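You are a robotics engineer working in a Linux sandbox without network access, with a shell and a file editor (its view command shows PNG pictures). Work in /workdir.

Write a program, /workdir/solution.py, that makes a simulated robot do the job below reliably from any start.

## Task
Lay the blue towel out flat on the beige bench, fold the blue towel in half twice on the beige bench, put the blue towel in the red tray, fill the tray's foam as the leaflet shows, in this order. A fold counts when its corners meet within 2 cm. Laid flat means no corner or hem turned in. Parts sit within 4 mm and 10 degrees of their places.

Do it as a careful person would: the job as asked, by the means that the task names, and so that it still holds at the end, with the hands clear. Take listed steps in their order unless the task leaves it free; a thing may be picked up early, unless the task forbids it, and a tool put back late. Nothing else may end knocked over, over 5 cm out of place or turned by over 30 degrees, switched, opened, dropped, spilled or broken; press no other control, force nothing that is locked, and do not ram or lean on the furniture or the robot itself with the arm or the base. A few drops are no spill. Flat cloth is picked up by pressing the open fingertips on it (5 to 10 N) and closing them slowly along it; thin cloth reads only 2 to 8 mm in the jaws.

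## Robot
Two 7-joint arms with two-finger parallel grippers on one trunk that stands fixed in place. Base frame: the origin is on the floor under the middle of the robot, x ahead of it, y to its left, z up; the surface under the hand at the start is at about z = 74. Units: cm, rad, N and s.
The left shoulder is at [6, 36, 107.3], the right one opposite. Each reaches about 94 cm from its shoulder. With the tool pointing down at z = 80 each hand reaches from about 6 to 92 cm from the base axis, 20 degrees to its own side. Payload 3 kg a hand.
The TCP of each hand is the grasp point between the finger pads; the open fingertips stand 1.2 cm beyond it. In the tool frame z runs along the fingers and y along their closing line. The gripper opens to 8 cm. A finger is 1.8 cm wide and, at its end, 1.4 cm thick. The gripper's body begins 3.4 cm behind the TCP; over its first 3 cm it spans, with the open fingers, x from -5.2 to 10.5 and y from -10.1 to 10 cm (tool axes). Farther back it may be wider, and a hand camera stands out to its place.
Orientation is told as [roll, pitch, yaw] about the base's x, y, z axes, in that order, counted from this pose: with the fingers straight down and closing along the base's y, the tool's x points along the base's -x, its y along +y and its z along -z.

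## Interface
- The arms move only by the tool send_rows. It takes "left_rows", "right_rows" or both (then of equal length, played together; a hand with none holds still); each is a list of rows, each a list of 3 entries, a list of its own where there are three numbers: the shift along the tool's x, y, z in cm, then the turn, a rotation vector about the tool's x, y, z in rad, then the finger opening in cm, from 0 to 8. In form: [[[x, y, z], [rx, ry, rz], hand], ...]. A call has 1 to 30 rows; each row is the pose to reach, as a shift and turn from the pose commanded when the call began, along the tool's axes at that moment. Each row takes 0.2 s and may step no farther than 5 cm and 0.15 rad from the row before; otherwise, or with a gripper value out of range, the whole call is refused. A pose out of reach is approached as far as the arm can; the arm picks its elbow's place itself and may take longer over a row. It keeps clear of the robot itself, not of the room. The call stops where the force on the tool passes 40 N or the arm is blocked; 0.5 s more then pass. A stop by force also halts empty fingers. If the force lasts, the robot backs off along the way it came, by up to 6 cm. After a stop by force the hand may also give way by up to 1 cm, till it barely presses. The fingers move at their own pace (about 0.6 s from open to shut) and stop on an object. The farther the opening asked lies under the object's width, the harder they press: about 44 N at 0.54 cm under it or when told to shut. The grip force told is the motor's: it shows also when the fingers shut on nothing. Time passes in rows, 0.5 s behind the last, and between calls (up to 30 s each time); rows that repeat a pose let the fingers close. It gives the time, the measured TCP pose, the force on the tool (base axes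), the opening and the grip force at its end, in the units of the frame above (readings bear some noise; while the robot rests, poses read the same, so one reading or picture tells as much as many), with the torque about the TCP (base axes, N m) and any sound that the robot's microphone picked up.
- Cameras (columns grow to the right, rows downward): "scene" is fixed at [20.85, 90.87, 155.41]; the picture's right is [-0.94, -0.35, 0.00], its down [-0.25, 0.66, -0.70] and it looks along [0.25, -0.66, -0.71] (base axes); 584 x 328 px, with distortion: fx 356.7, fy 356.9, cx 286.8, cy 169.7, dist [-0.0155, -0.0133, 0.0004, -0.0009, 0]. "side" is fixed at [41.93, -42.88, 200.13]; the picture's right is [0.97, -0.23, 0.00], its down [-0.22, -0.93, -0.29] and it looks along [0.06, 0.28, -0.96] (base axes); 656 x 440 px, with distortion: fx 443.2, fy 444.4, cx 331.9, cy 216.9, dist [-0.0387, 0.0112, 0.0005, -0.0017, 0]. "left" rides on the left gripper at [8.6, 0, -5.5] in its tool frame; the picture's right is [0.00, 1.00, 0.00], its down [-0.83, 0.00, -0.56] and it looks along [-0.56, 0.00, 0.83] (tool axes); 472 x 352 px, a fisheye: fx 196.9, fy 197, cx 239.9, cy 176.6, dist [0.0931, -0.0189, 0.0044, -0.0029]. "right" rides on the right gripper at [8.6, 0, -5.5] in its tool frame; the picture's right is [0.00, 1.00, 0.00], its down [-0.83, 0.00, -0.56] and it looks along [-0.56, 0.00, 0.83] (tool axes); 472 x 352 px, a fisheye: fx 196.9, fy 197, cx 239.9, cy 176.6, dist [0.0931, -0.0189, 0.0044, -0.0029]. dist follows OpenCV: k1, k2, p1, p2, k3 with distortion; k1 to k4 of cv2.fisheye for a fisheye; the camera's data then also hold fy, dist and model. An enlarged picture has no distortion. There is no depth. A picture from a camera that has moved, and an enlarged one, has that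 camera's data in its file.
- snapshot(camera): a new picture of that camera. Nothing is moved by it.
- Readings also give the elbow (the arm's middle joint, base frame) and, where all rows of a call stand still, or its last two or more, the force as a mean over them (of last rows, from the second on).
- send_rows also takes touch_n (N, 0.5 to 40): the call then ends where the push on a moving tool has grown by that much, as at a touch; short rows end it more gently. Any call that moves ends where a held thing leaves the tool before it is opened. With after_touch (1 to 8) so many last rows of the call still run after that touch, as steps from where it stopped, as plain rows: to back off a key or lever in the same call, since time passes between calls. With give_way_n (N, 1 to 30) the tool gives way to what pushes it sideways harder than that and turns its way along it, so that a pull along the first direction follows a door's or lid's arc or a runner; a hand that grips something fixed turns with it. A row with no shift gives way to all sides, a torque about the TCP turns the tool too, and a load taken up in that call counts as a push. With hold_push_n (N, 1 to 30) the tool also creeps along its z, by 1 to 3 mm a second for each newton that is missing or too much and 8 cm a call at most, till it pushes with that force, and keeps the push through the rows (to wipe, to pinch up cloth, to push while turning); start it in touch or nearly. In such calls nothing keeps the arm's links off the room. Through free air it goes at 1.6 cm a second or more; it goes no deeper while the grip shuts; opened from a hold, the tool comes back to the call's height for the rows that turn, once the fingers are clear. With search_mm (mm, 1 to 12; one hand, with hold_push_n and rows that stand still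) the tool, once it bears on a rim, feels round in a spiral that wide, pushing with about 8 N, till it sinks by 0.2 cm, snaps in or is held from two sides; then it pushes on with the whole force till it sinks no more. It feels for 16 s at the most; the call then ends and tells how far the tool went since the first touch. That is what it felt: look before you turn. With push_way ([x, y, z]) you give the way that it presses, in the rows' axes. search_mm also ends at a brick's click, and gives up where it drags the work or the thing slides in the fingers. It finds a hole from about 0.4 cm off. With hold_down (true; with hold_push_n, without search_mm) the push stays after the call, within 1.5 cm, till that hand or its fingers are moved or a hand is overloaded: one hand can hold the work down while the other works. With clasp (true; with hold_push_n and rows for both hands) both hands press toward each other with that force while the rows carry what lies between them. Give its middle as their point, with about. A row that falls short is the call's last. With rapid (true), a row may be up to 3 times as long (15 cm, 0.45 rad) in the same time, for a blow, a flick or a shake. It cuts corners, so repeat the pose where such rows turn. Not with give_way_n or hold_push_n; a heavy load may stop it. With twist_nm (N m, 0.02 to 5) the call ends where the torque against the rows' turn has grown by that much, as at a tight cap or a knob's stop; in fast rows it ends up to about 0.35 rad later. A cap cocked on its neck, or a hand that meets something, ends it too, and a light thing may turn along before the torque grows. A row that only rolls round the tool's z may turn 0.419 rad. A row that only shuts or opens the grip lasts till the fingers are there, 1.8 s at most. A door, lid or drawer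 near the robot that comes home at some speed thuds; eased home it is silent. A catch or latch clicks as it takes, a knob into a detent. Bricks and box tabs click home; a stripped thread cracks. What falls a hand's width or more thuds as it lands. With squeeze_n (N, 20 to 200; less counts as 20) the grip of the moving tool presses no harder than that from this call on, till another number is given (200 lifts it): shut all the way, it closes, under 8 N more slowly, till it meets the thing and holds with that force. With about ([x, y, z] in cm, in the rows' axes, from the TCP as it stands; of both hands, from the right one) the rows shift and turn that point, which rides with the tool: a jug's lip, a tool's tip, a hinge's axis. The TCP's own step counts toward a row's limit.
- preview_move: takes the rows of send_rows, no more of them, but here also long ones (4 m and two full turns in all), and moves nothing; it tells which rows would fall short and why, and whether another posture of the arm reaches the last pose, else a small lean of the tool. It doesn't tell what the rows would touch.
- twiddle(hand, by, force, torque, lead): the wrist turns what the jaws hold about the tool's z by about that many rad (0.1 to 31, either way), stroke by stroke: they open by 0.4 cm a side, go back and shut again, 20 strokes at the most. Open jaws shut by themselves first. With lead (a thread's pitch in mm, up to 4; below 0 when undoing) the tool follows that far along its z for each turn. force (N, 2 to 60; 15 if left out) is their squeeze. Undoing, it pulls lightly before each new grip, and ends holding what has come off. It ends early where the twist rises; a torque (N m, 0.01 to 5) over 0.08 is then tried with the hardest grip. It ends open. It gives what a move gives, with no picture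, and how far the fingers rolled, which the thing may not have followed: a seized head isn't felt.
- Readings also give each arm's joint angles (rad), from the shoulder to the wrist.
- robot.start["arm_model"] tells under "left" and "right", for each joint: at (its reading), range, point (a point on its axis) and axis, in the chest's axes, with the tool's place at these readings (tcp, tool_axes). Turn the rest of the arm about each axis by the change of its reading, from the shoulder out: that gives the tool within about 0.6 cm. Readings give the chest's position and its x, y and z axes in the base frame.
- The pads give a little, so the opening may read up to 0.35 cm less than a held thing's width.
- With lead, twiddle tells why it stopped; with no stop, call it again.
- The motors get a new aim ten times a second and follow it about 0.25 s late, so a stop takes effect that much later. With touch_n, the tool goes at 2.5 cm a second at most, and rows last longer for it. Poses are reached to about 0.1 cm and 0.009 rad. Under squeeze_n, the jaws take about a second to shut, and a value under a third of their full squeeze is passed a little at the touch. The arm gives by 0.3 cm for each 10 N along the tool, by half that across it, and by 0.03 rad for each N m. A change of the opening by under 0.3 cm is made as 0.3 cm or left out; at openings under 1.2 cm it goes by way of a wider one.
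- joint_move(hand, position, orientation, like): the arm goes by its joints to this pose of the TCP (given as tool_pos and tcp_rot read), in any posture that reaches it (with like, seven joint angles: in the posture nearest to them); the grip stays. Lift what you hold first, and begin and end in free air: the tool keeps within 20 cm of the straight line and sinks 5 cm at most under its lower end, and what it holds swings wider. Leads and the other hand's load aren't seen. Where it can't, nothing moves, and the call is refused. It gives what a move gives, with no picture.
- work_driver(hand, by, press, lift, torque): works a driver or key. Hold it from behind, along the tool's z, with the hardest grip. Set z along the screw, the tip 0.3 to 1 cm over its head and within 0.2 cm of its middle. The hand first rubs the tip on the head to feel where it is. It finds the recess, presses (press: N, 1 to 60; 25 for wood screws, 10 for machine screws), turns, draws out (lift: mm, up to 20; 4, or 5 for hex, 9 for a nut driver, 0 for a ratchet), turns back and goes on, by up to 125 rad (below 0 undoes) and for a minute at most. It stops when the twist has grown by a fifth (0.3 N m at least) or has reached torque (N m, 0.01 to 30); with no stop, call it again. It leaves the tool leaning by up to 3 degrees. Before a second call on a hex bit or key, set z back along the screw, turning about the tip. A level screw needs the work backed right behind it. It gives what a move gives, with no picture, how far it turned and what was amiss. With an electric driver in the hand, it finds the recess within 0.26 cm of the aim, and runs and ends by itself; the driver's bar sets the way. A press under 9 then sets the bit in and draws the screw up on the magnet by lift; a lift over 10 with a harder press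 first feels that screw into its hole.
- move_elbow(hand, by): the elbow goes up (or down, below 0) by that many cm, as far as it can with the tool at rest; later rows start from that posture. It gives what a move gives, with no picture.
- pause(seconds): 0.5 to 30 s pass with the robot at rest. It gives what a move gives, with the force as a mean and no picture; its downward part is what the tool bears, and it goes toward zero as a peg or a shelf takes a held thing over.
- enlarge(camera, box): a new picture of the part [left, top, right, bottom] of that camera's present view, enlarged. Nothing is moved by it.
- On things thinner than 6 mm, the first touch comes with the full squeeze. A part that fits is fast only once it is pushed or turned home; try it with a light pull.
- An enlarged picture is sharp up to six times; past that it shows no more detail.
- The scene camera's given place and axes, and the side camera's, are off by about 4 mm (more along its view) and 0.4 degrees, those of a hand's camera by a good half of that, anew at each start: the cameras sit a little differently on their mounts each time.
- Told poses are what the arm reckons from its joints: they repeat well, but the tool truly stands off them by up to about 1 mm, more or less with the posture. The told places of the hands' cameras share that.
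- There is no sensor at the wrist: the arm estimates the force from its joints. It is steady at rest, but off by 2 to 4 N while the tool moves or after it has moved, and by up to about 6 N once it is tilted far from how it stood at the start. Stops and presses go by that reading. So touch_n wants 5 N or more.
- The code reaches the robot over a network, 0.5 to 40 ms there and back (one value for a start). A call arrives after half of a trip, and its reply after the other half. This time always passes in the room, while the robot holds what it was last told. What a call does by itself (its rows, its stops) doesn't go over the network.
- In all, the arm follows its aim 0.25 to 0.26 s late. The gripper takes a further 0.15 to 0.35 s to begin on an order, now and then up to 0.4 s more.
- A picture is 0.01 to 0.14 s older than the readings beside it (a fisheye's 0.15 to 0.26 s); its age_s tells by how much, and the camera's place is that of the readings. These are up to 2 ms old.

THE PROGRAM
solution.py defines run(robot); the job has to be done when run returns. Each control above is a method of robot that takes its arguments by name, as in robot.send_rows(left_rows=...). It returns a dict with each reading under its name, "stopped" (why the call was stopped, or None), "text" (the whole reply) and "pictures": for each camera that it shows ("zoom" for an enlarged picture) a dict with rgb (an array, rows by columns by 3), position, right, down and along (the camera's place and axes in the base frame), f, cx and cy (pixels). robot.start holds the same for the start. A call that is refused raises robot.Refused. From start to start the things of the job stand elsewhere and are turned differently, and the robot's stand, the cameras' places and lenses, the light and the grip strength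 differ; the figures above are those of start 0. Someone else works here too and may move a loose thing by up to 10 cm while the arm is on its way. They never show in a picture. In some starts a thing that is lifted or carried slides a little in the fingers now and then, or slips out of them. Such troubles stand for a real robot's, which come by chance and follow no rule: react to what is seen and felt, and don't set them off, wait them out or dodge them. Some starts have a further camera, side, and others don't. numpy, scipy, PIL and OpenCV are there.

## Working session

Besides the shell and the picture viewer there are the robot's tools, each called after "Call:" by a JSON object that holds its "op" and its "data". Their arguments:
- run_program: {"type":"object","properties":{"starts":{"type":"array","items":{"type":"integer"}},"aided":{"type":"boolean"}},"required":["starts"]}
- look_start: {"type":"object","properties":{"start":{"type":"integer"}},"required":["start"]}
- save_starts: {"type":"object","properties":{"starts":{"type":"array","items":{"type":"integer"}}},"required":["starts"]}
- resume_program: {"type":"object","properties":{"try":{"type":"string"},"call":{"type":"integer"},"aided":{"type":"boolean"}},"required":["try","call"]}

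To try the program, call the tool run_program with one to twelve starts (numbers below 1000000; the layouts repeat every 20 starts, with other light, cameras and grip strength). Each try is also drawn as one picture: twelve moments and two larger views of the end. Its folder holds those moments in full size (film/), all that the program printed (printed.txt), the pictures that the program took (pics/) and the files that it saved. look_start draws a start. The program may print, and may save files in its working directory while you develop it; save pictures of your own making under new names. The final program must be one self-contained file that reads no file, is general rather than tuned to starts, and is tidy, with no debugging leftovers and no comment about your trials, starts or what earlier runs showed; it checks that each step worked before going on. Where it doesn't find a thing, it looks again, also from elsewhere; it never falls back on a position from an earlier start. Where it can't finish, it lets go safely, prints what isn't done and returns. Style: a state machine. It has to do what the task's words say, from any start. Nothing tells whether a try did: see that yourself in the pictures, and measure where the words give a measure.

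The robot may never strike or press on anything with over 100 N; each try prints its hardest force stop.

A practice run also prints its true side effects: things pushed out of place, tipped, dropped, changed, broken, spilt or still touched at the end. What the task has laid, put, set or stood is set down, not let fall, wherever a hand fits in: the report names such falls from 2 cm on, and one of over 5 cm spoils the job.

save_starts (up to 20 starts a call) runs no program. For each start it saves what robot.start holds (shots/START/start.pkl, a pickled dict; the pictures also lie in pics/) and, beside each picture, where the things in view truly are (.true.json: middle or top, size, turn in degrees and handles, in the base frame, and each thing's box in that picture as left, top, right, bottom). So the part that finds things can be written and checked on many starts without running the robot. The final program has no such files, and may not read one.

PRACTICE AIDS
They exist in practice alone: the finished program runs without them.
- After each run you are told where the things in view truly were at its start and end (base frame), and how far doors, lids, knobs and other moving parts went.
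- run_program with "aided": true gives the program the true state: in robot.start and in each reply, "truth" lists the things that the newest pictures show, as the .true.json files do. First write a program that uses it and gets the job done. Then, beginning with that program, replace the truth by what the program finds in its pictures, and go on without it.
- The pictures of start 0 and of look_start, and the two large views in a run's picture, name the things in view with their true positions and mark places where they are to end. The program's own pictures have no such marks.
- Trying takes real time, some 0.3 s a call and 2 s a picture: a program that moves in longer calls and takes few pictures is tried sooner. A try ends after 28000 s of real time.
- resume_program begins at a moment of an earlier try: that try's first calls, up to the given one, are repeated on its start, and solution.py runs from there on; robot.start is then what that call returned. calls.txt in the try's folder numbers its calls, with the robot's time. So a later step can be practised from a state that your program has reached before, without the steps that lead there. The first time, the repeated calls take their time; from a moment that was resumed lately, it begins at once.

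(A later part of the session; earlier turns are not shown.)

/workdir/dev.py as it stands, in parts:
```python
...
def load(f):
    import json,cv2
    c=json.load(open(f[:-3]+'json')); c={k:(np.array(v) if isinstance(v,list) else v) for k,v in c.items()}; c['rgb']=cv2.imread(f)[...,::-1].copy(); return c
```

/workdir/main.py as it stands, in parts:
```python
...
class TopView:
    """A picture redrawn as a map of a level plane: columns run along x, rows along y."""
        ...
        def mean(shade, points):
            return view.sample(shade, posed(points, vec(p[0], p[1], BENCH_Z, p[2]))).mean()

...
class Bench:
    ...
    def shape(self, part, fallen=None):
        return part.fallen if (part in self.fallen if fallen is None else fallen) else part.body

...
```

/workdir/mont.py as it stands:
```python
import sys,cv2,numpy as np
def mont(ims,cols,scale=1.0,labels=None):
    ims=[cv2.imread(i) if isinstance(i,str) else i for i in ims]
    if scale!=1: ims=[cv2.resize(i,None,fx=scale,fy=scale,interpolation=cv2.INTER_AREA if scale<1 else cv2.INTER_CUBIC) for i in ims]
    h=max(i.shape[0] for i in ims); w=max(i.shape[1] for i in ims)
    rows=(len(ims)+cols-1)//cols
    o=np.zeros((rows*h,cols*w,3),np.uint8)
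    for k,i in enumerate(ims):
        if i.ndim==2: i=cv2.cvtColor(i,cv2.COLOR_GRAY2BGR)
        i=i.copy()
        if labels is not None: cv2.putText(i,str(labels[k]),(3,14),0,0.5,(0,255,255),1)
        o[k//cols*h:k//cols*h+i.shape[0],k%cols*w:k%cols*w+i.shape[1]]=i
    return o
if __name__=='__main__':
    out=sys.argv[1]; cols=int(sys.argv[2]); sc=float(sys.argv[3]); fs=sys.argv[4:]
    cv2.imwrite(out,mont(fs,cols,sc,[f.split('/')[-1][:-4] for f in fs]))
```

```bash
cd /workdir; cat src/3_parts.py
```

```text
# ---------------------------------------------------------------- the bench and its rigid things

CARRY = 0.6             # how far over the bench a part is carried
SLANTS = 0.8, -0.62     # how the hand leans before and after it turns a fallen part upright


class Bench:
    """What is known of the bench, and the handling of the tray and the parts on it."""

    def __init__(self, rig):
        self.rig = rig
        self.paper, self.parts, self.seated, self.fallen, self.lost = {}, {}, [], set(), set()
        self.tray = self.home = self.leaflet = self.edge = self.end = None
        self.heap, self.carried = np.zeros((0, 3)), None

    # ----- finding things

    def survey(self):
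        rig = self.rig
        rig.move(**{h: way(z=112) for h in HANDS})
        rig.move(left=rig.overhead("left", (48, 42), 126))
        for station in ((48, -12), (50, -35), (58, 5)):
            rig.move(hold=1, right=rig.overhead("right", station, 126))
            view = TopView(rig.robot.snapshot(camera="right")["pictures"]["right"], (55, -10), (32, 50), 76, 0.2)
            self.paper["right"] = bench_colour(view)
            reds = view.patches(is_tray(*view.tint(self.paper["right"])), 250, gap=1.0)
            if reds:
                break
        need(reds, "the tray is not in sight")
        self.tray = vec(*(reds[0].mean(0) - vec(4, 0)), BENCH_Z, 0)
        self.find_tray()
        self.home = self.tray.copy()
        rig.move(hold=1, left=rig.overhead("left", self.tray[:2] + vec(-6, 61), 120))
        view = rig.look("left", self.tray[:2] + vec(0, 65), (27, 34))
        self.paper["left"] = bench_colour(view)
        self.edge, self.end, self.leaflet = find_bench(view, self.paper["left"], self.tray)

    def find_tray(self):
        """Places the tray by its red rim, from above."""
        for offset in ((-5, 0), (-2, 8), (-2, -8)):
            self.rig.move(hold=1, right=[way(z=max(90, self.rig.pos["right"][2])),
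                                         self.rig.overhead("right", self.tray[:2] + offset, 120)])
            view = self.rig.look("right", self.tray, (28, 24), 77)
            for rim in view.patches(is_tray(*view.tint(self.paper["right"])), 250, gap=1.5)[:1]:
                pose, misfit = view.match(rim, TRAY, BENCH_Z, np.arange(-0.6, 0.61, 0.1))
                self.tray = pose
                if misfit < 0.5:
                    return
        raise Setback("the tray's rim is not in sight")

    def spot_parts(self, hand, view):
        """The loose parts on the bench in a view: their poses, and whether they have fallen over."""
        hidden = view.silhouette(posed(LEAFLET, self.leaflet), 0.3) | view.silhouette(posed(TRAY, self.tray), 0.3)
        wanted = [part for part in LEAFLET_ORDER if part not in self.seated]
        found = {part: (pose, False) for part, pose in find_parts(view, self.paper[hand], hidden, dict.fromkeys(wanted, BENCH_Z)).items()}
        for part in PAINT.keys() & wanted:
            pose, score = find_fallen(view, self.paper[hand], hidden, part)
            if score > ({OIL: 0.57, COUPLING: 0.8}.get(part, 0.62) if part in found else 0.57):
                found[part] = pose, True
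            if score > 0.5: print('  fallen', part.name[:3], pose, '%.2f' % score, part in found and found[part][1]) #DEV
        return {part: spot for part, spot in found.items() if self.edge < spot[0][0] < self.edge + 50 and spot[0][1] < self.end}

    def note(self, part, pose, fallen=False):
        self.parts[part] = pose
        self.fallen = self.fallen | {part} if fallen else self.fallen - {part}
        self.lost.discard(part)

    def find_loose(self):
        """Searches the bench from above for the parts that are not in the foam, and stands up those that have fallen."""
        self.lost = set(LEAFLET_ORDER) - set(self.seated)
        self.parts, self.fallen = {part: self.parts[part] for part in self.seated}, set()
        side = self.home[1] + 11.5
        for x, y in ((14, 50), (22, 20), (8, 64), (22, 40), (8, 30), (8, 5)):
            self.withdraw("right")
            self.rig.move(hold=1, left=[way(z=max(90, self.rig.pos["left"][2])),
                                        self.rig.overhead("left", (self.edge + x, side + y), 116)])
            for centre in grid(self.edge + max(x - 7, 11) + vec(0, 19), side + y + vec(-12, 12)).reshape(-1, 2):
                view = self.rig.look("left", centre, (12, 15), 77, 0.07)
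                for part, (pose, fallen) in self.spot_parts("left", view).items():
                    if (np.abs(view.cast(posed(self.shape(part, fallen), pose).mean(0)) - centre) < vec(11.5, 14.5)).all():
                        self.note(part, pose, fallen)
            if not self.lost:
                break
        for part in list(self.fallen):
            self.stand_up("left", part)

    def note_heap(self, hand, view):
        rims = view.patches(is_towel(*view.tint(self.paper[hand])), 15)
        self.heap = np.vstack([self.heap[:0], *(np.c_[rim, np.full(len(rim), z)][::8] for rim in rims for z in (76.5, 78.5))])

    def loose(self):
        return [part for part in LEAFLET_ORDER if part not in self.seated and part not in self.lost]

    def shape(self, part, fallen=None):
        return part.fallen if (part in self.fallen if fallen is None else fallen) else part.body

    # ----- planning

    def obstacles(self, but=None):
        others = [posed(self.shape(part), pose) for part, pose in self.parts.items() if part is not but]
        wall = grid([self.edge + 47.5], self.home[1] + np.arange(-10, 52, 2), BENCH_Z + np.arange(4, 25, 4)).reshape(-1, 3)
        return np.vstack([posed(LEAFLET, self.leaflet), wall, posed(TRAY, self.tray), self.heap, *others])

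    def stance(self, hand, part, pose, hold, play, skews=(0,), across=None):
        """The best waypoint to have a part at a pose between the fingers, if may be across a yaw: (merit, room, waypoint)."""
        twist, tip, level = hold
        obstacles, period = self.obstacles(part), part.period or np.pi / 12
        obstacles = obstacles[norm(obstacles[:, :2] - pose[:2]) < 22]
        options = []
        for turns, skew in product(range(-int(5 / period), int(5 / period) + 1), skews):
            yaw = wrap(pose[3] + twist, period) + period * turns + skew
            grasp = way(pose, pose[2] + level, yaw, leaning(towards(yaw), tip), min(part.width(twist + skew) + 2 * play, 8))
            cost = strain(hand, grasp) + (0 if across is None else 1.5 * np.cos(yaw - across) ** 2)
            if cost < 8:
                clear = room(grasp, obstacles)
                options.append((min(clear, 1.5, 4 * clear - 1.5) - cost - 5 * abs(skew), clear, grasp))
        return max(options, key=lambda option: option[0], default=(-np.inf, -np.inf, None))

    def plan(self, hand, part, goal, shallow=False):
        """Waypoints to take a part and to set it down at a goal, and the least room at either."""
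        plans, highest = [], part.waist + 0.35
        skews = (0, -0.4, 0.4) if part.period and goal[2] == BENCH_Z else (0,)
        for twist, tip in product((0, np.pi / 2) if part is BITS else (0,), (0, 0.35, 0.7) if part is OIL else (0, 0.3, -0.3)):
            lowest = max(2.4 if goal[2] == BENCH_Z else 3.35 + 0.6 * abs(tip), part.waist - 0.9, part.height - 3.3 / np.cos(tip))
            for level in [highest] if shallow else np.linspace(lowest, highest, 1 + int((highest - lowest) / 0.3 + 0.5)):
                take = self.stance(hand, part, self.parts[part], (twist, tip, level), 0.5 if shallow else 0.8, skews)
                put = self.stance(hand, part, goal, (twist, tip, level), 0.45)
                merit = take[0] + put[0] - 0.3 * twist - 2 * abs(tip) - (4 if part is OIL else 1.5) * level
                plans.append((merit, take[2], put[2], min(take[1], put[1])))
        _, grasp, put, clear = max(plans, key=lambda plan: plan[0])
        need(grasp is not None and put is not None, f"the {part.name} is out of reach")
        return grasp, put, clear

    def free_spot(self, hand, part, xs, ys):
        """A handy place in a region that keeps a part away from the others."""
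        spots = grid(np.arange(*xs), np.arange(*ys)).reshape(-1, 2)
        gaps = [norm(spots - pose[:2]) - 3 * (OIL in (part, other)) for other, pose in self.parts.items() if other is not part]
        gaps.append(2 * (spots - self.leaflet[:2]) @ -towards(self.leaflet[3]) - 8)
        merit = np.minimum(np.min(gaps, 0), 10) - 0.03 * norm(spots - self.parts[part][:2])
        merit -= 0.5 * np.maximum(37 - norm(spots - SHOULDER[hand][:2]), 0)
        return vec(*spots[merit.argmax()], BENCH_Z, 0)

    def track(self, hand, goal, obstacles, radius):
        """Level points to a goal, over the bench and, where that is cheap, round what stands on it."""
        start = self.rig.aim[hand][:2]
        vias = grid(self.edge + np.arange(4, 28, 3), np.linspace(start[1], goal[1], 7)).reshape(-1, 2)
        sheet, best = posed(LEAFLET[:22], self.leaflet)[:, :2], (np.inf, None)
        for via in ((start + goal[:2]) / 2, *vias):
            line = np.vstack([np.linspace(a, b, 2 + int(norm(b - a) / 2.5))[1:] for a, b in ((start, via), (via, goal[:2]))])
            tops = ((norm(line[:, None] - obstacles[:, :2]) < radius) * (obstacles[:, 2] - BENCH_Z)).max(1)
            span = norm(line - SHOULDER[hand][:2])
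            toll = 1 + 0.6 * tops + np.maximum(35 - span, 0) + 3 * np.maximum(span - max(span[0], span[-1], 66), 0)
            toll += np.maximum(10 - norm(line[:, None] - sheet).min(1), 0)
            cost = toll @ norm(np.diff(line, axis=0, prepend=[start]))
            best = min(best, (cost, np.vstack([start, line])), key=lambda option: option[0])
        return best[1]

    def travel(self, hand, goal, lowest, part=None):
        """Takes a hand, and the part in it, over a waypoint: at the lowest height, or as much higher as is needed."""
        start, obstacles = self.rig.aim[hand], self.obstacles(part)
        below, radius = (self.carried[2][2] - BENCH_Z, part.body[:, 0].max() + 3) if part else (0, 0)
        line = self.track(hand, goal, obstacles[len(LEAFLET)::3], radius)
        run = np.r_[0, np.cumsum(norm(np.diff(line, axis=0)) + 1e-3)]
        floor = np.array([max(lowest, obstacles[norm(obstacles[:, :2] - xy) < radius, 2].max(initial=0) + below + 1.4) for xy in line])
        if part:
            floor = np.maximum(floor, (box_distance(line - self.tray[:2], (20, 14)) < 0) * (BENCH_Z + below + 4.4))

        def route(late):
            poses = start + np.outer(np.clip((run / run[-1] - max(late, 0)) / (1 - abs(late)), 0, 1), goal - start)
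            poses[:, :2], poses[:, 2], poses[:, 6] = line, floor, self.rig.width[hand]
            if part:
                poses[:, 4:6] = [posed([*start[4:6], 0], vec(0, 0, 0, yaw - start[3]))[:2] for yaw in poses[:, 3]]
            for pose in poses:
                while room(pose, obstacles) < 1.0 and pose[2] < lowest + 14:
                    pose[2] += 1
            return poses

        poses = min(map(route, (0, 0.35, -0.35)), key=lambda option: option[:, 2].sum())
        poses[:, 2] = (poses[:, 2] - 0.8 * np.abs(run[:, None] - run)).max(1)
        poses[:, 2], poses[:, 6] = np.maximum(poses[:, 2], start[2] - 0.8 * run), start[6]
        if not part:
            poses = [poses[0], *(in_reach(hand, pose) for pose in poses[:0:-2][::-1]), way(z=lowest)]
        self.rig.move(step=4.9, hold=1, **{hand: poses})

    def withdraw(self, hand):
        """Takes an empty hand up and out to its own side."""
        y = self.home[1] + 66 if hand == "left" else min(self.home[1] - 8, -42)
        rest = way((max(self.edge + 12, 42), y), 104, 0, (0, 0), 8)
        if norm(self.rig.aim[hand][:3] - rest[:3]) > 1:
            self.rig.move(**{hand: [way(z=max(90, self.rig.aim[hand][2])), way(z=max(96, self.rig.aim[hand][2])), rest]})

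    # ----- handling parts

    def hover(self, part, grasp, height):
        """The upright waypoint from which to look at a part: over it, or nearer to the robot if something is in the way."""
        obstacles = self.obstacles(part)
        poses = [way(grasp[:2] - AHEAD * back, height, grasp[3], (0, 0), 8) for back in range(7)]
        return max(poses, key=lambda pose: min(room(pose, obstacles), 1.1))

    def inspect(self, hand, part, goal):
        """Looks at a part and what is round it, with the hand turned to take it: from close above, and failing that from higher up."""
        rig, height, half = self.rig, 87, 8
        grasp = self.plan(hand, part, goal)[0]
        for _ in range(5):
            if rig.aim[hand][6] < 8:
                rig.fingers(**{hand: 8})
            self.travel(hand, self.hover(part, grasp, height), height)
            view = rig.look(hand, grasp, half, 77, half / 160)
            found = {p: pose for p, (pose, fallen) in self.spot_parts(hand, view).items() if not fallen}
            if part not in found:
                need(height == 87, f"the {part.name} does not stand where it did")
                height, half = 96, 12
                continue
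            self.parts.update({p: pose for p, pose in found.items() if p is part or norm(pose[:2] - grasp[:2]) < 7})
            self.note_heap(hand, view)
            before, grasp = grasp, self.plan(hand, part, goal)[0]
            if norm(grasp[:2] - before[:2]) < 1.5 and abs(grasp[3] - before[3]) < 0.6:
                return
            height, half = 87, 8
        raise Setback(f"the {part.name} cannot be placed")

    def grip(self, hand, part, grasp, put):
        """Comes down round a part at one waypoint and closes on it, to take it to another."""
        rig = self.rig
        rig.move(**{hand: [way(grasp, 87, grasp[3], grasp[4:6], 8), way(z=BENCH_Z + self.shape(part)[:, 2].max() + 2.5, grip=grasp[6])]})
        need(rig.attempt(step=1.5, options={"touch_n": 8}, **{hand: grasp}) or rig.pos[hand][2] < grasp[2] + 0.25,
             f"a finger met something by the {part.name}")
        rig.fingers({"squeeze_n": 40}, **{hand: [0, 0]})
        self.check_held(hand, part, put)
        self.carried = hand, part, filled(way(grip=put[6]), grasp)

    def take(self, hand, part, goal, shallow=False):
        """Grips a standing part; gives the waypoint at which to set it down."""
        grasp, put, clear = self.plan(hand, part, goal, shallow)
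        print('take', hand[0], part.name[:3], '%.1f' % clear, np.round(grasp[:6], 1), np.round(put[3], 1), end=' ') #DEV
        need(clear > -0.5 or shallow, f"no room to take the {part.name}")
        self.grip(hand, part, grasp, put)
        return put

    def check_held(self, hand, part, put):
        need(abs(self.rig.width[hand] - put[6] + 1) < 0.5, f"the {part.name} is not in the fingers")

    def let_go(self, hand, opening):
        self.carried = None
        self.rig.fingers(**{hand: [opening] * 3})
        self.rig.move(hold=1, **{hand: in_reach(hand, filled(way(z=87), self.rig.aim[hand]))})

    def land(self, hand, put):
        """Lowers the held part till it touches, and leaves it there."""
        self.rig.attempt(step=0.4, options={"touch_n": 6}, **{hand: way(z=put[2] - 1.0)})
        print('set %.2f' % (self.rig.pos[hand][2] - put[2]), self.rig.width[hand]) #DEV
        self.let_go(hand, put[6])

    def set_down(self, hand, part, put):
        """Carries a part to a waypoint on the bench and leaves it there."""
        self.travel(hand, put, put[2] + CARRY, part)
        self.check_held(hand, part, put)
        self.land(hand, put)

    def shift(self, hand, part, goal):
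        """Stands a part elsewhere on the bench; one that is close to the towel is taken by its very top and eased away first."""
        self.inspect(hand, part, goal)
        pose = self.parts[part]
        close = norm(self.heap[:, :2] - pose[:2]).min(initial=np.inf) < part.width() / 2 + 1
        put = self.take(hand, part, goal, shallow=close)
        if close:
            obstacles = self.obstacles(part)[:, :2]
            aside = max(pose[:2] + 5 * COMPASS.T, key=lambda xy: norm(obstacles - xy).min())
            self.rig.move(step=1.0, **{hand: [way(z=put[2] + 0.3), way(aside)]})
        self.set_down(hand, part, put)
        self.parts[part] = goal

    def examine(self, hand, part):
        """Looks at a part that seems to have fallen from straight above; tells whether it has."""
        middle = posed(self.shape(part), self.parts[part]).mean(0)
        pose = self.rig.overhead(hand, middle, 99)
        pose[2] = max(pose[2], 103 if room(pose, self.obstacles()) < 1 else 0)
        self.rig.fingers(**{hand: 8})
        self.travel(hand, pose, pose[2])
        view = self.rig.look(hand, middle, 9, 77, 0.05)
        found = self.spot_parts(hand, view)
        self.note_heap(hand, view)
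        if part in found:
            self.note(part, *found[part])
        else:
            self.fallen.discard(part)
        return part in self.fallen

    def side_grip(self, hand, part, xy, yaw, tips):
        """The merit of having a fallen part between the fingers with each of some leans, and the waypoint for the first."""
        obstacles, across = self.obstacles(part), part.width(np.pi / 2)
        obstacles, options = obstacles[norm(obstacles[:, :2] - xy) < 24], []
        for turn in wrap(yaw) + 2 * np.pi * vec(-1, 0, 1):
            poses = [way(xy, BENCH_Z + (3.6 if tip < 0 else 1.45 + 0.3 * tip), turn, leaning(towards(turn), tip), across + 1.8) for tip in tips]
            if strain(hand, poses[0]) < 8:
                clear = min(room(pose, obstacles) for pose in poses)
                options.append((min(2 * clear - 1, 10 * clear - 4, 3) - 0.5 * max(strain(hand, pose) for pose in poses), poses[0]))
        return max(options, key=lambda option: option[0], default=(-np.inf, None))

    def stand_up(self, hand, part):
        """Grips a fallen part aslant and turns it onto its foot; where that cannot be done, it is first laid in a better place."""
        rig, level = self.rig, max(3.5, part.height - 4)
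        for _ in range(3):
            if not self.examine(hand, part):
                return
            pose = self.parts[part]
            xy = pose[:2] + towards(pose[3]) * level
            merit, grasp = self.side_grip(hand, part, xy, pose[3], SLANTS[:1])
            aslant, flip = merit > -1.5, 0
            if not aslant:
                merit, grasp, flip = max(((*self.side_grip(hand, part, xy, pose[3] + f, [0]), f) for f in (0, np.pi)), key=lambda o: o[0])
            need(merit > -8, f"no room to take the fallen {part.name}")
            options, others = [], np.reshape([place[:2] for other, place in self.parts.items() if other is not part], (-1, 2))
            for spot in grid(np.arange(self.edge + 7, self.leaflet[0] - 9, 4), np.arange(self.home[1] + 48, self.end - 6, 4)).reshape(-1, 2):
                for yaw in np.arange(8) * np.pi / 4:
                    worth, put = self.side_grip(hand, part, spot, yaw, SLANTS)
                    cost, lay = (0, put) if aslant or put is None else self.side_grip(hand, part, spot, yaw + flip, [0])
                    crowding = max(0, 7 - norm(others - spot).min(initial=7))
                    options.append((min(worth, 1.5) + min(cost, 0) - crowding - 0.02 * norm(spot - xy), lay, yaw))
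            _, put, yaw = max(options, key=lambda option: option[0])
            print('  side', part.name[:3], aslant, '%.1f %.1f' % (merit, _), grasp, put, end=' ') #DEV
            put[6] -= 0.9
            self.grip(hand, part, grasp, put)
            self.travel(hand, put, put[2] + CARRY, part)
            if aslant:
                rig.move(turn=0.1, **{hand: [way(z=put[2] + CARRY + (level - 1) * np.sin(SLANTS[0] - tip), lean=leaning(towards(yaw), tip))
                                             for tip in np.linspace(*SLANTS, 6)[1:]]})
                put[2] = BENCH_Z + level + 0.2
            self.check_held(hand, part, put)
            self.land(hand, put)
            self.note(part, vec(*(put[:2] - towards(yaw) * level * (not aslant)), BENCH_Z, yaw + np.pi / 2 * aslant), not aslant)
        need(not self.examine(hand, part), f"the {part.name} does not stay standing")

    # ----- the tray and its foam

    def berth(self):
        """The place at which the tray leaves room for the work on the towel."""
        return self.home - vec(0, 7, 0, 0)

    def dock(self):
        """The place at which the left hand, upright, reaches all of the foam."""
        pose = self.home.copy()
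        while pose[1] < self.leaflet[1] - 15 and (pose[1] < -10 or norm(pocket_of(COUPLING, pose)[:2] - SHOULDER["left"][:2]) > 69):
            pose[1] += 0.5
        return pose

    def slide_tray(self, goal):
        """Draws the tray to a place, unless it is there, by the middle of its right wall."""
        rig = self.rig
        self.find_tray()
        if norm(self.tray[:2] - goal[:2]) < 1.5:
            return
        start, end = (posed([1.0, -11.2, 2.3], pose) for pose in (self.tray, goal))
        self.travel("right", way(start, 88, self.tray[3], (0, 0), 8), 88)
        rig.move(right=way(z=79.5, grip=3.4))
        need(rig.attempt(step=1.0, options={"touch_n": 8}, right=way(z=start[2])), "a finger met the tray's rim")
        rig.fingers({"squeeze_n": 40}, right=[0, 0])
        need(0.1 < rig.width["right"] < 1.5, "the tray's wall is not in the fingers")
        try:
            rig.move(step=1.0, turn=0.04, hold=1, right=way(end, yaw=goal[3]))
        finally:
            self.let_go("right", 3.0)
        self.tray = goal.copy()
        self.find_tray()
        self.parts.update({part: pocket_of(part, self.tray) for part in self.seated})
        need(norm(self.tray[:2] - goal[:2]) < 1.5, "the tray did not follow")

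    def gauge_foam(self, hand):
        """Fits the foam's pose and the seat of a hand's camera to views of the empty pockets from several sides."""
        rig, views = self.rig, []
        middle = posed([-11, 0, 0], self.tray)[:2]
        self.travel(hand, way(middle, 92, 0, (0, 0), 8), 92)
        for turn, offset, z in ((0, 4, 92), (0, 0, 83), (1.5, 4, 90), (2.9, 3, 87)):
            yaw = -SIGN[hand] * turn
            rig.move(hold=2, **{hand: way(middle + towards(yaw) * offset, max(z, 87 if self.seated else 0), yaw, (0, 0), 8)})
            view = rig.look(hand, middle, (6.5, 11), FOAM_Z, 0.04)
            rays = pocket_rays(view, self.tray, self.loose())
            if rays:
                views.append((view.eye, rays, rig.axes[hand]))
        need(len(views) > 2, "the foam's pockets are not in sight")

        def misfit(p):
            tray, errors = vec(p[0], p[1], BENCH_Z, p[2]), [(p[3:] + rig.trim[hand]) * np.repeat([0.7, 30], 3)]
            for eye, rays, axes in views:
                turn = Rotation.from_rotvec(axes @ p[6:]).as_matrix()
                errors.append(pocket_misfit(eye + axes @ p[3:6], {k: r @ turn.T for k, r in rays.items()}, tray))
            return np.concatenate(errors)

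        fit = least_squares(misfit, np.r_[self.tray[[0, 1, 3]], np.zeros(6)], loss="soft_l1", f_scale=0.03, x_scale="jac", max_nfev=30)
        print('gauge', fit.x, '%.3f' % np.median(np.abs(fit.fun))) #DEV
        need(np.median(np.abs(fit.fun)) < 0.07, "the foam's pockets do not match")
        self.tray[[0, 1, 3]] = fit.x[:3]
        rig.trim[hand] = rig.trim[hand] + fit.x[3:]

    def insert(self, hand, part):
        """Takes a part from the bench and sinks it into its pocket."""
        rig, pocket = self.rig, pocket_of(part, self.tray)
        self.inspect(hand, part, pocket)
        put = self.take(hand, part, pocket)
        rim = put[2] + FOAM_Z - POCKET_Z
        self.travel(hand, put, self.carried[2][2] + CARRY, part)
        self.check_held(hand, part, put)
        rig.move(hold=1, **{hand: way(z=rim + 1.8)})
        rig.attempt(step=0.3, options={"touch_n": 8}, **{hand: way(z=put[2] - 0.4)})
        touched = rig.pos[hand][2]
        print('in', rig.pos[hand] - put[:3], rig.width[hand], end=' ') #DEV
        if touched > put[2] + 0.8:
            rig.attempt(hold=9, options={"hold_push_n": 10, "search_mm": 5, "push_way": (-rig.axes[hand][2]).tolist()}, **{hand: way()})
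            print('  search', rig.pos[hand] - put[:3], rig.force[hand], rig.width[hand], end=' ') #DEV
        self.carried[2][2] += max(0, touched - rim)
        need(rig.pos[hand][2] < max(rim - 0.7, touched - 1.3), f"the {part.name} does not go into its pocket")
        self.parts[part] = pocket
        self.seated.append(part)
        self.let_go(hand, put[6])

    def sits(self, hand, part):
        """Whether a part shows where it would if it sat on the floor of its pocket."""
        pocket = pocket_of(part, self.tray)
        view = self.rig.look(hand, pocket, 7, POCKET_Z + part.marker[:, 2].mean(), 0.05)
        found = find_parts(view, self.paper[hand], ~view.silhouette(posed(part.marker, pocket), 1.2), {part: POCKET_Z})
        print('seat', found[part][:2] - pocket[:2] if found else None) #DEV
        return part in found and norm(found[part][:2] - pocket[:2]) < 0.28

    def reseat(self, hand, part):
        """Straightens a part that sits askew in its pocket between the jaws, from another side than before, and presses it down."""
        rig, pocket = self.rig, pocket_of(part, self.tray)
        holds = [(twist, 0, part.waist + 0.35) for twist in ((0, np.pi / 2) if part is BITS else (0,))]
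        _, clear, grasp = max((self.stance(hand, part, pocket, hold, 1.1, across=rig.aim[hand][3]) for hold in holds), key=lambda s: s[0])
        need(clear > -0.3, f"no room to get at the {part.name}")
        print('  reseat', '%.1f' % clear, grasp, end=' ') #DEV
        rig.move(**{hand: [way(grasp, 87, grasp[3], (0, 0), 8), way(z=POCKET_Z + part.height + 3.5, grip=grasp[6])]})
        rig.attempt(step=1.0, options={"touch_n": 8}, **{hand: grasp})
        rig.fingers({"squeeze_n": 25}, **{hand: [0, 0]})
        if rig.width[hand] > 1:
            rig.attempt(step=0.3, options={"touch_n": 8}, **{hand: way(z=grasp[2] - 0.9)})
        print(rig.pos[hand][2] - grasp[2], rig.width[hand], end=' ') #DEV
        self.let_go(hand, max(rig.width[hand] + 0.9, grasp[6] - 1.3))
```

```bash
cd /workdir; sed -n 288,306p src/4_towel.py; cat devrun.py dev.py build.py lg.sh st.sh; nproc; free -g
```

```text
                options.append(self.stances(hand, rim[k] + 1.8 * along + 1.5 * sense * perp(along), ABREAST[hand] + turns[hand], 4.0))
            for left, right in sorted(product(*options), key=lambda both: both[0][0] + both[1][0])[:12]:
                grasps = {"left": left[1], "right": right[1]}
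                apart = min(room(left[1], shell(right[1])), room(right[1], shell(left[1])))
                if apart > 1.5 and self.rig.feasible(**self.approach(grasps)):
                    print('  hem %.1f' % _, [np.round(g[:6] - [self.bench.edge, self.lane, 74, 0, 0, 0], 1) for g in grasps.values()]) #DEV
                    return grasps, turns

    def spread(self, grasps, turns):
        """Lifts the towel by the ends of a hem and lays it toward the robot, till that hem hangs over the bench's edge."""
        self.rig.move(**self.approach(grasps))
        self.pinch(grasps)
        yaws = {h: np.clip(g[3] - turns[h], *sorted((0, ABREAST[h]))) for h, g in grasps.items()}

        def held(x, z, span, back=0.0):
            return {h: filled(way(yaw=yaws[h]), p) for h, p in pair(vec(self.bench.edge + x, self.lane), z, span, back=back).items()}

        middle = np.mean([g[:2] for g in grasps.values()], 0)
        self.sweep({h: way(g[:2] + unit(middle - g[:2]) * 1.5 * (norm(middle - g[:2]) > 12), 86) for h, g in grasps.items()}, held(22, 109, 19))
import sys,traceback,pickle,os
import main
from main import *
from dev import Spy
NAMES={p.name:p for p in LEAFLET_ORDER}
def mark(j):
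    b,t,r=j.bench,j.towel,j.robot
    S=dict(aim={h:a.copy() for h,a in j.rig.aim.items()},trim=j.rig.trim,mount=j.rig.mount,bench={k:v for k,v in vars(b).items() if k not in('rig','parts','seated','carried','fallen','lost')},parts={p.name:q for p,q in b.parts.items()},seated=[p.name for p in b.seated],towel=dict(centre=t.centre,lane=t.lane,hint=t.hint),job=dict(visits=j.visits,done=j.done,rim=j.rim,tried=j.tried),scene=t.scene if j.rim is not None and len(j.done)==1 else None)
    pickle.dump(S,open('state%d.pkl'%r.n,'wb')); return '@%d t%.0f'%(r.n,r.t)
def restore(j,run,n):
    S=pickle.load(open('/workdir/runs/%s_start%d/state%d.pkl'%(run,j.robot.no,n),'rb'))
    j.rig.aim,j.rig.trim,j.rig.mount=S['aim'],S['trim'],S['mount']; vars(j.bench).update(S['bench']); vars(j.towel).update(S['towel']); vars(j).update(S.get('job',{})); j.towel.scene=S.get('scene')
    j.bench.parts={NAMES[k]:q for k,q in S['parts'].items()}; j.bench.seated=[NAMES[k] for k in S['seated']]
def info(j,folds):
    r,rim,v=j.robot,j.rim,j.towel.scene; R=Rectangle(rim); r.tw('look%d'%folds); r.keep('look%d_%d'%(folds,r.n),(rim,v.rgb.astype(np.uint8),v.origin))
    print('   neat',is_neat(v,rim,folds),R.size,'area %.0f fill %.3f gap %.1f'%(area(rim),area(rim)/R.size.prod(),R.corner_gap()),'groove %.1f %.1f'%(grooves(v,rim,1.0),grooves(v,rim,1.8)),'c',R.centre-[r.edge,j.towel.lane],'%.2f'%heading(R.u))
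Job.mark=mark; Job.info=info
def guard(robot,go):
    r=Spy(robot)
    try: go(Job(r),r)
    except Setback as e: print('ABORT',e)
    except Exception: print(traceback.format_exc())
    r.report()
def variant(V):
    p='/workdir/tmp/count'; n=int(open(p).read()); open(p,'w').write(str(n+1)); print('variant',n,V[n%len(V)]); return V[n%len(V)]
def truth(r,parts=LEAFLET_ORDER):
    print('   T',' '.join('%s %s t%s y%s'%(p.name[:3],r.truth[p.name]['centre'],r.truth[p.name].get('tilt'),r.truth[p.name]['yaw']) for p in parts if p.name in r.truth))
def topple(j,part):
    b,rig=j.bench,j.rig; goal=b.parts[part].copy(); b.inspect('left',part,goal); put=b.take('left',part,b.parts[part]); a=rig.aim['left']
    tip=a[4:6]@perp(towards(a[3])); d=0.75 if tip<0.2 else -0.75
    if part is BITS and rig.width['left']<3: lean=a[4:6]+leaning(perp(towards(a[3])),0.7); z=a[2]+4
    else: lean=a[4:6]+leaning(towards(a[3]),d); z=a[2]+0.5
    rig.move(left=[way(z=z),way(lean=lean)]); b.let_go('left',6); print()
def falls(j,r):
    main.V['fall']=1; j.survey(); b,rig=j.bench,j.rig; j.clear()
    if r.no%2:
        spot=b.free_spot('left',OIL,(b.edge+10,b.leaflet[0]-12),(b.home[1]+50,b.end-10))
        for tip in (-0.8,0.95):
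            yaw=-1.57; p=way(spot,92,yaw,leaning(towards(yaw),tip),0); rig.move(left=[way(z=100),filled(way(z=100),p),p])
            print('room',room(filled(way(z=80),p),b.obstacles()))
            if room(filled(way(z=79),p),b.obstacles())>0.3: rig.move(left=way(z=81)); rig.attempt(step=.4,options={'touch_n':6},left=way(z=75)); print('tip',tip,rig.pos['left'])
            rig.move(left=way(z=95))
        b.withdraw('left')
    for group in ((OIL,COUPLING,BITS),(LOCK,PLUGS)):
        for part in group:
            try: topple(j,part)
            except Setback as e: print('topple',e); j.let_go()
        for k in range(2):
            try: b.find_loose(); print('found; lost',[p.name for p in b.lost]); truth(r); break
            except (Setback,r.Refused) as e: print('SETBACK',e); j.let_go(); truth(r)
    r.snapshot(camera='scene'); truth(r)
def sabotage(j):
    b,rig=j.bench,j.rig; let_go=b.let_go; seen=set()
    def bad(hand,opening):
        if b.carried and b.carried[1] in b.seated and b.carried[1] not in seen:
            seen.add(b.carried[1]); a=rig.aim[hand].copy(); d=towards(len(seen)*2.1)*(0.7 if b.carried[1] in(TIN,OIL,BITS) else 0.5)
            rig.move(**{hand:[way(z=a[2]+2.2),way(a[:2]+d)]}); opening+=1
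        let_go(hand,opening)
    b.let_go=bad; sits=b.sits
    def s2(h,p): ok=sits(h,p); truth(j.robot,[p]); return ok
    b.sits=s2
def once(j):
    ft=j.fold_twice
    def f():
        try: return ft()
        except Setback as e: print('STOP',e); j.let_go(); return None
    j.fold_twice=f
def at_stow(j,run,state,look):
    aim=dict(j.rig.aim); restore(j,run,state); j.rig.aim=aim; j.bench.tray=j.bench.berth()
    j.rim=pickle.load(open('/workdir/runs/%s_start%d/look2_%d.pkl'%(run,j.robot.no,look),'rb'))[0][0]
    j.towel.stow(j.rim); j.look(2)
import re,sys,os,time,pickle
import numpy as np
np.set_printoptions(precision=2,suppress=True,legacy='1.25',linewidth=200)
class Spy:
    """logs every call"""
    def __init__(s,robot):
        s._r=robot; s.start=robot.start; s.Refused=robot.Refused; s.truth={}; s.n=0; s.t0=time.time(); s.t=0
        s.f=open('calls.log','w',buffering=1); s._see(robot.start)
        s.no=int(re.findall(r'start(\d+)',os.getcwd())[-1])
        s.T=pickle.load(open('/workdir/data/truth.pkl','rb'))[s.no%20]
        s.edge=s.T['beige bench_top']['top'][0]-23.75; s.ty=s.T['red tray']['centre'][1]+11.5; s.o=np.array([s.edge,s.ty,74])
        if 'left' not in s.start.get('pictures',{}) or 'right' not in s.start['pictures']:
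            s.start=dict(s.start); s.start['pictures']={}
            for c in('left','right'): q=robot.snapshot(camera=c); s._see(q); s.start['pictures'].update(q['pictures'])
            s.start.setdefault('arm_model',pickle.load(open('/workdir/shots/0/start.pkl','rb'))['arm_model'])
        sys.stdout=open('log.txt','w',buffering=1)
    def _see(s,r):
        for t in r.get('truth',[]): s.truth[t['name']+('_top' if 'top' in t else '')]=t
    def __getattr__(s,name):
        fn=getattr(s._r,name)
        def call(**kw):
            r=fn(**kw); s._see(r); s.n+=1
            o=' '.join(f'{k}={v}' for k,v in kw.items() if not k.endswith('rows'))
            hs=[h for h in('left','right') if h+'_rows' in kw or kw.get('hand')==h]
            l=f"{s.n} {name} {o}"
            if 'left_tool_pos' in r:
                s.t=r['time']; l+=f" t{r['time']}"
                for h in hs: l+=f" |{h[0]}{len(kw.get(h+'_rows',[]))} {r[h+'_tool_pos']} {np.round(r[h+'_tcp_rot'],2).tolist()} w{r[h+'_gripper_width']} g{r[h+'_grip_force']} F{r[h+'_ft_force']} q{np.round(r[h+'_joint angles'],1).tolist()}"
            known=('tool_pos','tcp_rot','ft_force','torque:','gripper_width','grip_force','joint angles','elbow:','joints allow','chest ','time:','mean force','stops so far','stops so')
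            ex=[x for x in r['text'].split('\n') if x.strip() and not any(k in x for k in known)] if name not in('snapshot','enlarge') else []
            if ex:
                l+=' !! '+' / '.join(ex)
                if name!='preview_move' and 'changed by as much' not in ex[0] and 'since the first touch' not in ex[0]: print(f'  !!{s.n}',re.sub(r' out of reach, approached as far as the arm can| \(the readings are from after the stop\)|; the commanded pose is now the measured one|the force on the tool passed its| \(1 is at the shoulder\)','',' / '.join(ex))[:150])
            s.f.write(l.replace(', ',',')+'\n')
            return r
        return call
    def tw(s,tag):
        t=s.truth.get('blue towel')
        if t: print(f"[{tag}] #{s.n} t{s.t:.0f}/{time.time()-s.t0:.0f}",' '.join('(%.1f %.1f %.1f)'%tuple(np.array(c)-s.o) for c in t.get('own_corners')),t.get('lies_open'),'top %.1f'%(t.get('top_z')-74),s.meet())
        else: print(f"[{tag}] #{s.n} t{s.t:.0f}/{time.time()-s.t0:.0f}")
    def meet(s):
        o=s.own(); d=sorted(np.linalg.norm(o[i]-o[k]) for i in range(4) for k in range(i))
        return 'MEET %.1f'%d[-1] if d[-1]<8 else 'meet %.1f'%d[1] if d[1]<8 else ''
    def report(s):
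        T=s.truth
        if 'red tray' not in T: return
        from main import LEAFLET_ORDER,pocket_of,vec,wrap
        t=T['red tray']; tray=vec(*t['centre'][:2],74,np.radians(t['yaw']+90)); s.tw('end')
        from main import posed
        print('   in tray',posed(np.array(T['blue towel']['own_corners'])-tray[:3],vec(0,0,0,-tray[3])).round(1).tolist())
        print('END tray',tray[:2]-s.T['red tray']['centre'][:2],'%.1f'%np.degrees(tray[3]),' '.join('%s %.2f/%.2f/%.0f'%(p.name[:3],np.linalg.norm(T[p.name]['centre'][:2]-pocket_of(p,tray)[:2]),T[p.name]['centre'][2]-s.T[p.name]['centre'][2]-.5,np.degrees(wrap(np.radians(T[p.name]['yaw'])-pocket_of(p,tray)[3],p.period)) if p.period else 0) for p in LEAFLET_ORDER if p.name in T))
    def own(s): return np.array(s.truth['blue towel']['own_corners'])[:,:2]
    def keep(s,name,obj): pickle.dump((obj,s.truth),open(name+'.pkl','wb'))

def load(f):
    import json,cv2
    c=json.load(open(f[:-3]+'json')); c={k:(np.array(v) if isinstance(v,list) else v) for k,v in c.items()}; c['rgb']=cv2.imread(f)[...,::-1].copy(); return c
import glob,sys,re
src='\n\n'.join(open(f).read().rstrip()+'\n' for f in sorted(glob.glob('/workdir/src/*.py')))
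open('/workdir/main.py','w').write(src)
if 'final' in sys.argv:
    out=''.join(l for l in src.splitlines(True) if '#DEV' not in l and 'DBG' not in l)
    open('/workdir/solution.py','w').write(out)
#!/bin/bash
for d in $(ls -d runs/$1* | sort -t t -k3 -n); do echo == ${d#runs/}; grep -v '^ *!![0-9]* stops so far[^/]*$' $d/log.txt | sed 's/ *!![0-9]* stops so far[^/]*$//; s/stops so far[^/]*\///' | grep -E "${2:-.}" | cut -c1-${3:-200}; done
#!/bin/bash
# condensed state trace
for d in $(ls -d runs/$1* | sort -t t -k3 -n); do echo "== ${d#runs/}"; grep -E '>>|Setback|Giving|Not done|job is|^\[look[12]|Trace|Error|^END' $d/log.txt | sed -E 's/^>> ([a-z_]*) @([0-9]*) t[0-9]*/\1/; s/^\[look([12])\].*(meet|MEET) ([0-9.]*)/<\3>/; s/^\[look[12]\].*/<->/; s/Setback in .[a-z_]*.:(.*)/{\1}/; s/make_room/mr/; s/^assess$//; s/^END.*//' | uniq | tr '\n' ' ' | tr -s ' ' | cut -c1-${2:-700}; echo; done
2
               total        used        free      shared  buff/cache   available
Mem:               3           0           3           0           0           3
Swap:              0           0           0
```

```bash
cd /workdir; ls runs/*/look2_*.pkl | wc -l; ls runs/*/look2_*.pkl | tail -70 | tr '\n' ' '; cat looks.py; cat runs/089*/log.txt
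```

```text
124
runs/069_start208/look2_366.pkl runs/069_start208/look2_395.pkl runs/069_start209/look2_113.pkl runs/069_start209/look2_127.pkl runs/069_start209/look2_157.pkl runs/069_start210/look2_124.pkl runs/069_start210/look2_138.pkl runs/069_start210/look2_166.pkl runs/069_start211/look2_119.pkl runs/069_start211/look2_133.pkl runs/069_start211/look2_162.pkl runs/071_start202/look2_140.pkl runs/071_start202/look2_260.pkl runs/071_start204/look2_139.pkl runs/071_start204/look2_328.pkl runs/071_start207/look2_156.pkl runs/071_start217/look2_135.pkl runs/071_start219/look2_132.pkl runs/071_start219/look2_287.pkl runs/072_start202/look2_146.pkl runs/072_start207/look2_182.pkl runs/072_start217/look2_136.pkl runs/073_start221/look2_140.pkl runs/073_start221/look2_154.pkl runs/073_start221/look2_165.pkl runs/073_start224/look2_143.pkl runs/073_start225/look2_157.pkl runs/073_start225/look2_171.pkl runs/073_start227/look2_143.pkl runs/073_start227/look2_157.pkl runs/073_start230/look2_124.pkl runs/073_start230/look2_137.pkl runs/074_start229/look2_113.pkl runs/074_start229/look2_127.pkl runs/074_start229/look2_156.pkl runs/074_start241/look2_136.pkl runs/074_start241/look2_150.pkl runs/074_start241/look2_178.pkl runs/074_start245/look2_150.pkl runs/074_start245/look2_164.pkl runs/074_start247/look2_148.pkl runs/074_start247/look2_162.pkl runs/074_start247/look2_189.pkl runs/074_start250/look2_123.pkl runs/074_start250/look2_137.pkl runs/074_start250/look2_164.pkl runs/075_start262/look2_148.pkl runs/075_start262/look2_162.pkl runs/075_start262/look2_205.pkl runs/075_start264/look2_159.pkl runs/075_start264/look2_173.pkl runs/075_start267/look2_163.pkl runs/075_start267/look2_177.pkl runs/075_start267/look2_219.pkl runs/075_start270/look2_131.pkl runs/075_start270/look2_145.pkl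 runs/075_start270/look2_184.pkl runs/084_start270/look2_32.pkl runs/085_start280/look2_176.pkl runs/085_start280/look2_190.pkl runs/085_start280/look2_223.pkl runs/085_start292/look2_121.pkl runs/085_start292/look2_135.pkl runs/085_start292/look2_173.pkl runs/085_start294/look2_125.pkl runs/085_start294/look2_139.pkl runs/085_start294/look2_169.pkl runs/085_start296/look2_129.pkl runs/088_start270/look2_39.pkl runs/089_start270/look2_29.pkl import glob,cv2,sys,pickle,re
import numpy as np
from mont import mont
cols,sz=map(int,sys.argv[1:3]); ims=[]
for d in sys.argv[3:]:
    dd=glob.glob(f'runs/{d}*')[0]
    for f in sorted(glob.glob(dd+'/look*.pkl'),key=lambda f:int(re.findall(r'\d+',f)[-1])):
        (rim,rgb,o),T=pickle.load(open(f,'rb')); i=rgb[...,::-1].copy()
        if 'blue towel' in T:
            for c in T['blue towel']['own_corners']: cv2.circle(i,tuple(((np.array(c[:2])-o)/.1).astype(int)),7,(0,0,255),2)
        i=cv2.resize(i[::-1],(sz,sz),interpolation=cv2.INTER_AREA); cv2.putText(i,dd.split('start')[1]+':'+re.findall(r'\d+',f)[-1],(3,14),0,.45,(0,255,255),1); ims.append(i)
cv2.imwrite('tmp/a.png',mont(ims,cols))
[start] #0 t0/2 (27.3 2.5 1.8) (27.8 2.5 0.1) (27.9 2.5 0.2) (27.4 2.0 1.4) 0.27 top 1.9 MEET 0.7
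  press [(0.45, 12), (0.31, 9)] shut 1.26 lifted [0.88]
[lifted] #21 t289/129 (28.1 2.0 1.7) (28.5 2.1 0.1) (28.8 2.0 0.2) (28.3 1.6 1.7) 0.22 top 5.0 MEET 0.6
[down] #25 t298/199 (34.2 -9.3 2.2) (34.0 -7.6 0.5) (34.0 -7.3 0.6) (34.3 -7.7 2.1) 0.23 top 4.7 MEET 2.0
[look2] #29 t309/236 (34.2 -9.2 2.2) (34.0 -7.6 0.5) (34.0 -7.3 0.6) (34.5 -7.6 2.0) 0.26 top 3.2 MEET 1.9
   neat True [16.88 17.02] area 289 fill 1.007 gap 0.7 groove 3.2 0.0 c [ 26.34 -28.04] 0.03
[end] #29 t309/237 (34.2 -9.2 2.2) (34.0 -7.6 0.5) (34.0 -7.3 0.6) (34.5 -7.6 2.0) 0.26 top 3.2 MEET 1.9
   in tray [[13.2, 6.3, 2.2], [13.0, 7.9, 0.5], [13.0, 8.2, 0.6], [13.4, 7.9, 2.0]]
END tray [ 0.4 -3.8] -1.0 oil 84.96/-0.50/0 gre 53.75/-0.50/0 bit 67.68/-0.50/87 thr 74.39/-0.50/0 air 89.61/-0.50/0 ear 55.16/-0.50/25
```

```bash
cd /workdir; cat > corners.py <<'E'
import glob,cv2,sys,pickle,re
import numpy as np
from mont import mont
from main import *
def items(pat):
    for f in sorted(glob.glob(pat),key=lambda f:(f.split('/')[1],int(re.findall(r'\d+',f)[-1]))):
        (rim,rgb,o),T=pickle.load(open(f,'rb'))
        if 'blue towel' not in T: continue
        C=np.array(T['blue towel']['own_corners'])
        if np.ptp(C[:,:2],axis=0).max()>6: continue
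        v=TopView.__new__(TopView); v.rgb=rgb.astype(np.float32); v.origin=o; v.res=.1; v.z=74.2; v.seen=np.ones(rgb.shape[:2],bool)
        yield f,rim,v,C
if __name__=='__main__':
    ims=[]
    for p in sys.argv[1:]:
      for f,rim,v,C in items(f'runs/{p}*/look2_*.pkl'):
        c=C[:,:2].mean(0); i=v.rgb[...,::-1]; i=np.clip(i*1.5,0,255).astype(np.uint8)
        M=np.array([[2,0,100-2*(c[0]-v.origin[0])/.1],[0,-2,100+2*(c[1]-v.origin[1])/.1]])
        j=cv2.warpAffine(i,M,(200,200),flags=cv2.INTER_CUBIC)
        for k,q in enumerate(C[np.argsort(C[:,2])]): cv2.circle(j,tuple((M@[*((q[:2]-v.origin)/.1),1]).astype(int)),2,((255,255,255),(0,255,0),(0,255,255),(0,0,255))[k],-1)
        cv2.putText(j,f.split('start')[1].replace('/look2_',':')[:-4],(3,14),0,.45,(0,0,0),1); ims.append(j)
    cv2.imwrite('tmp/a.png',mont(ims,8)); print(len(ims))
E
python corners.py 071 073 075 085 088 089
```

```text
36
```

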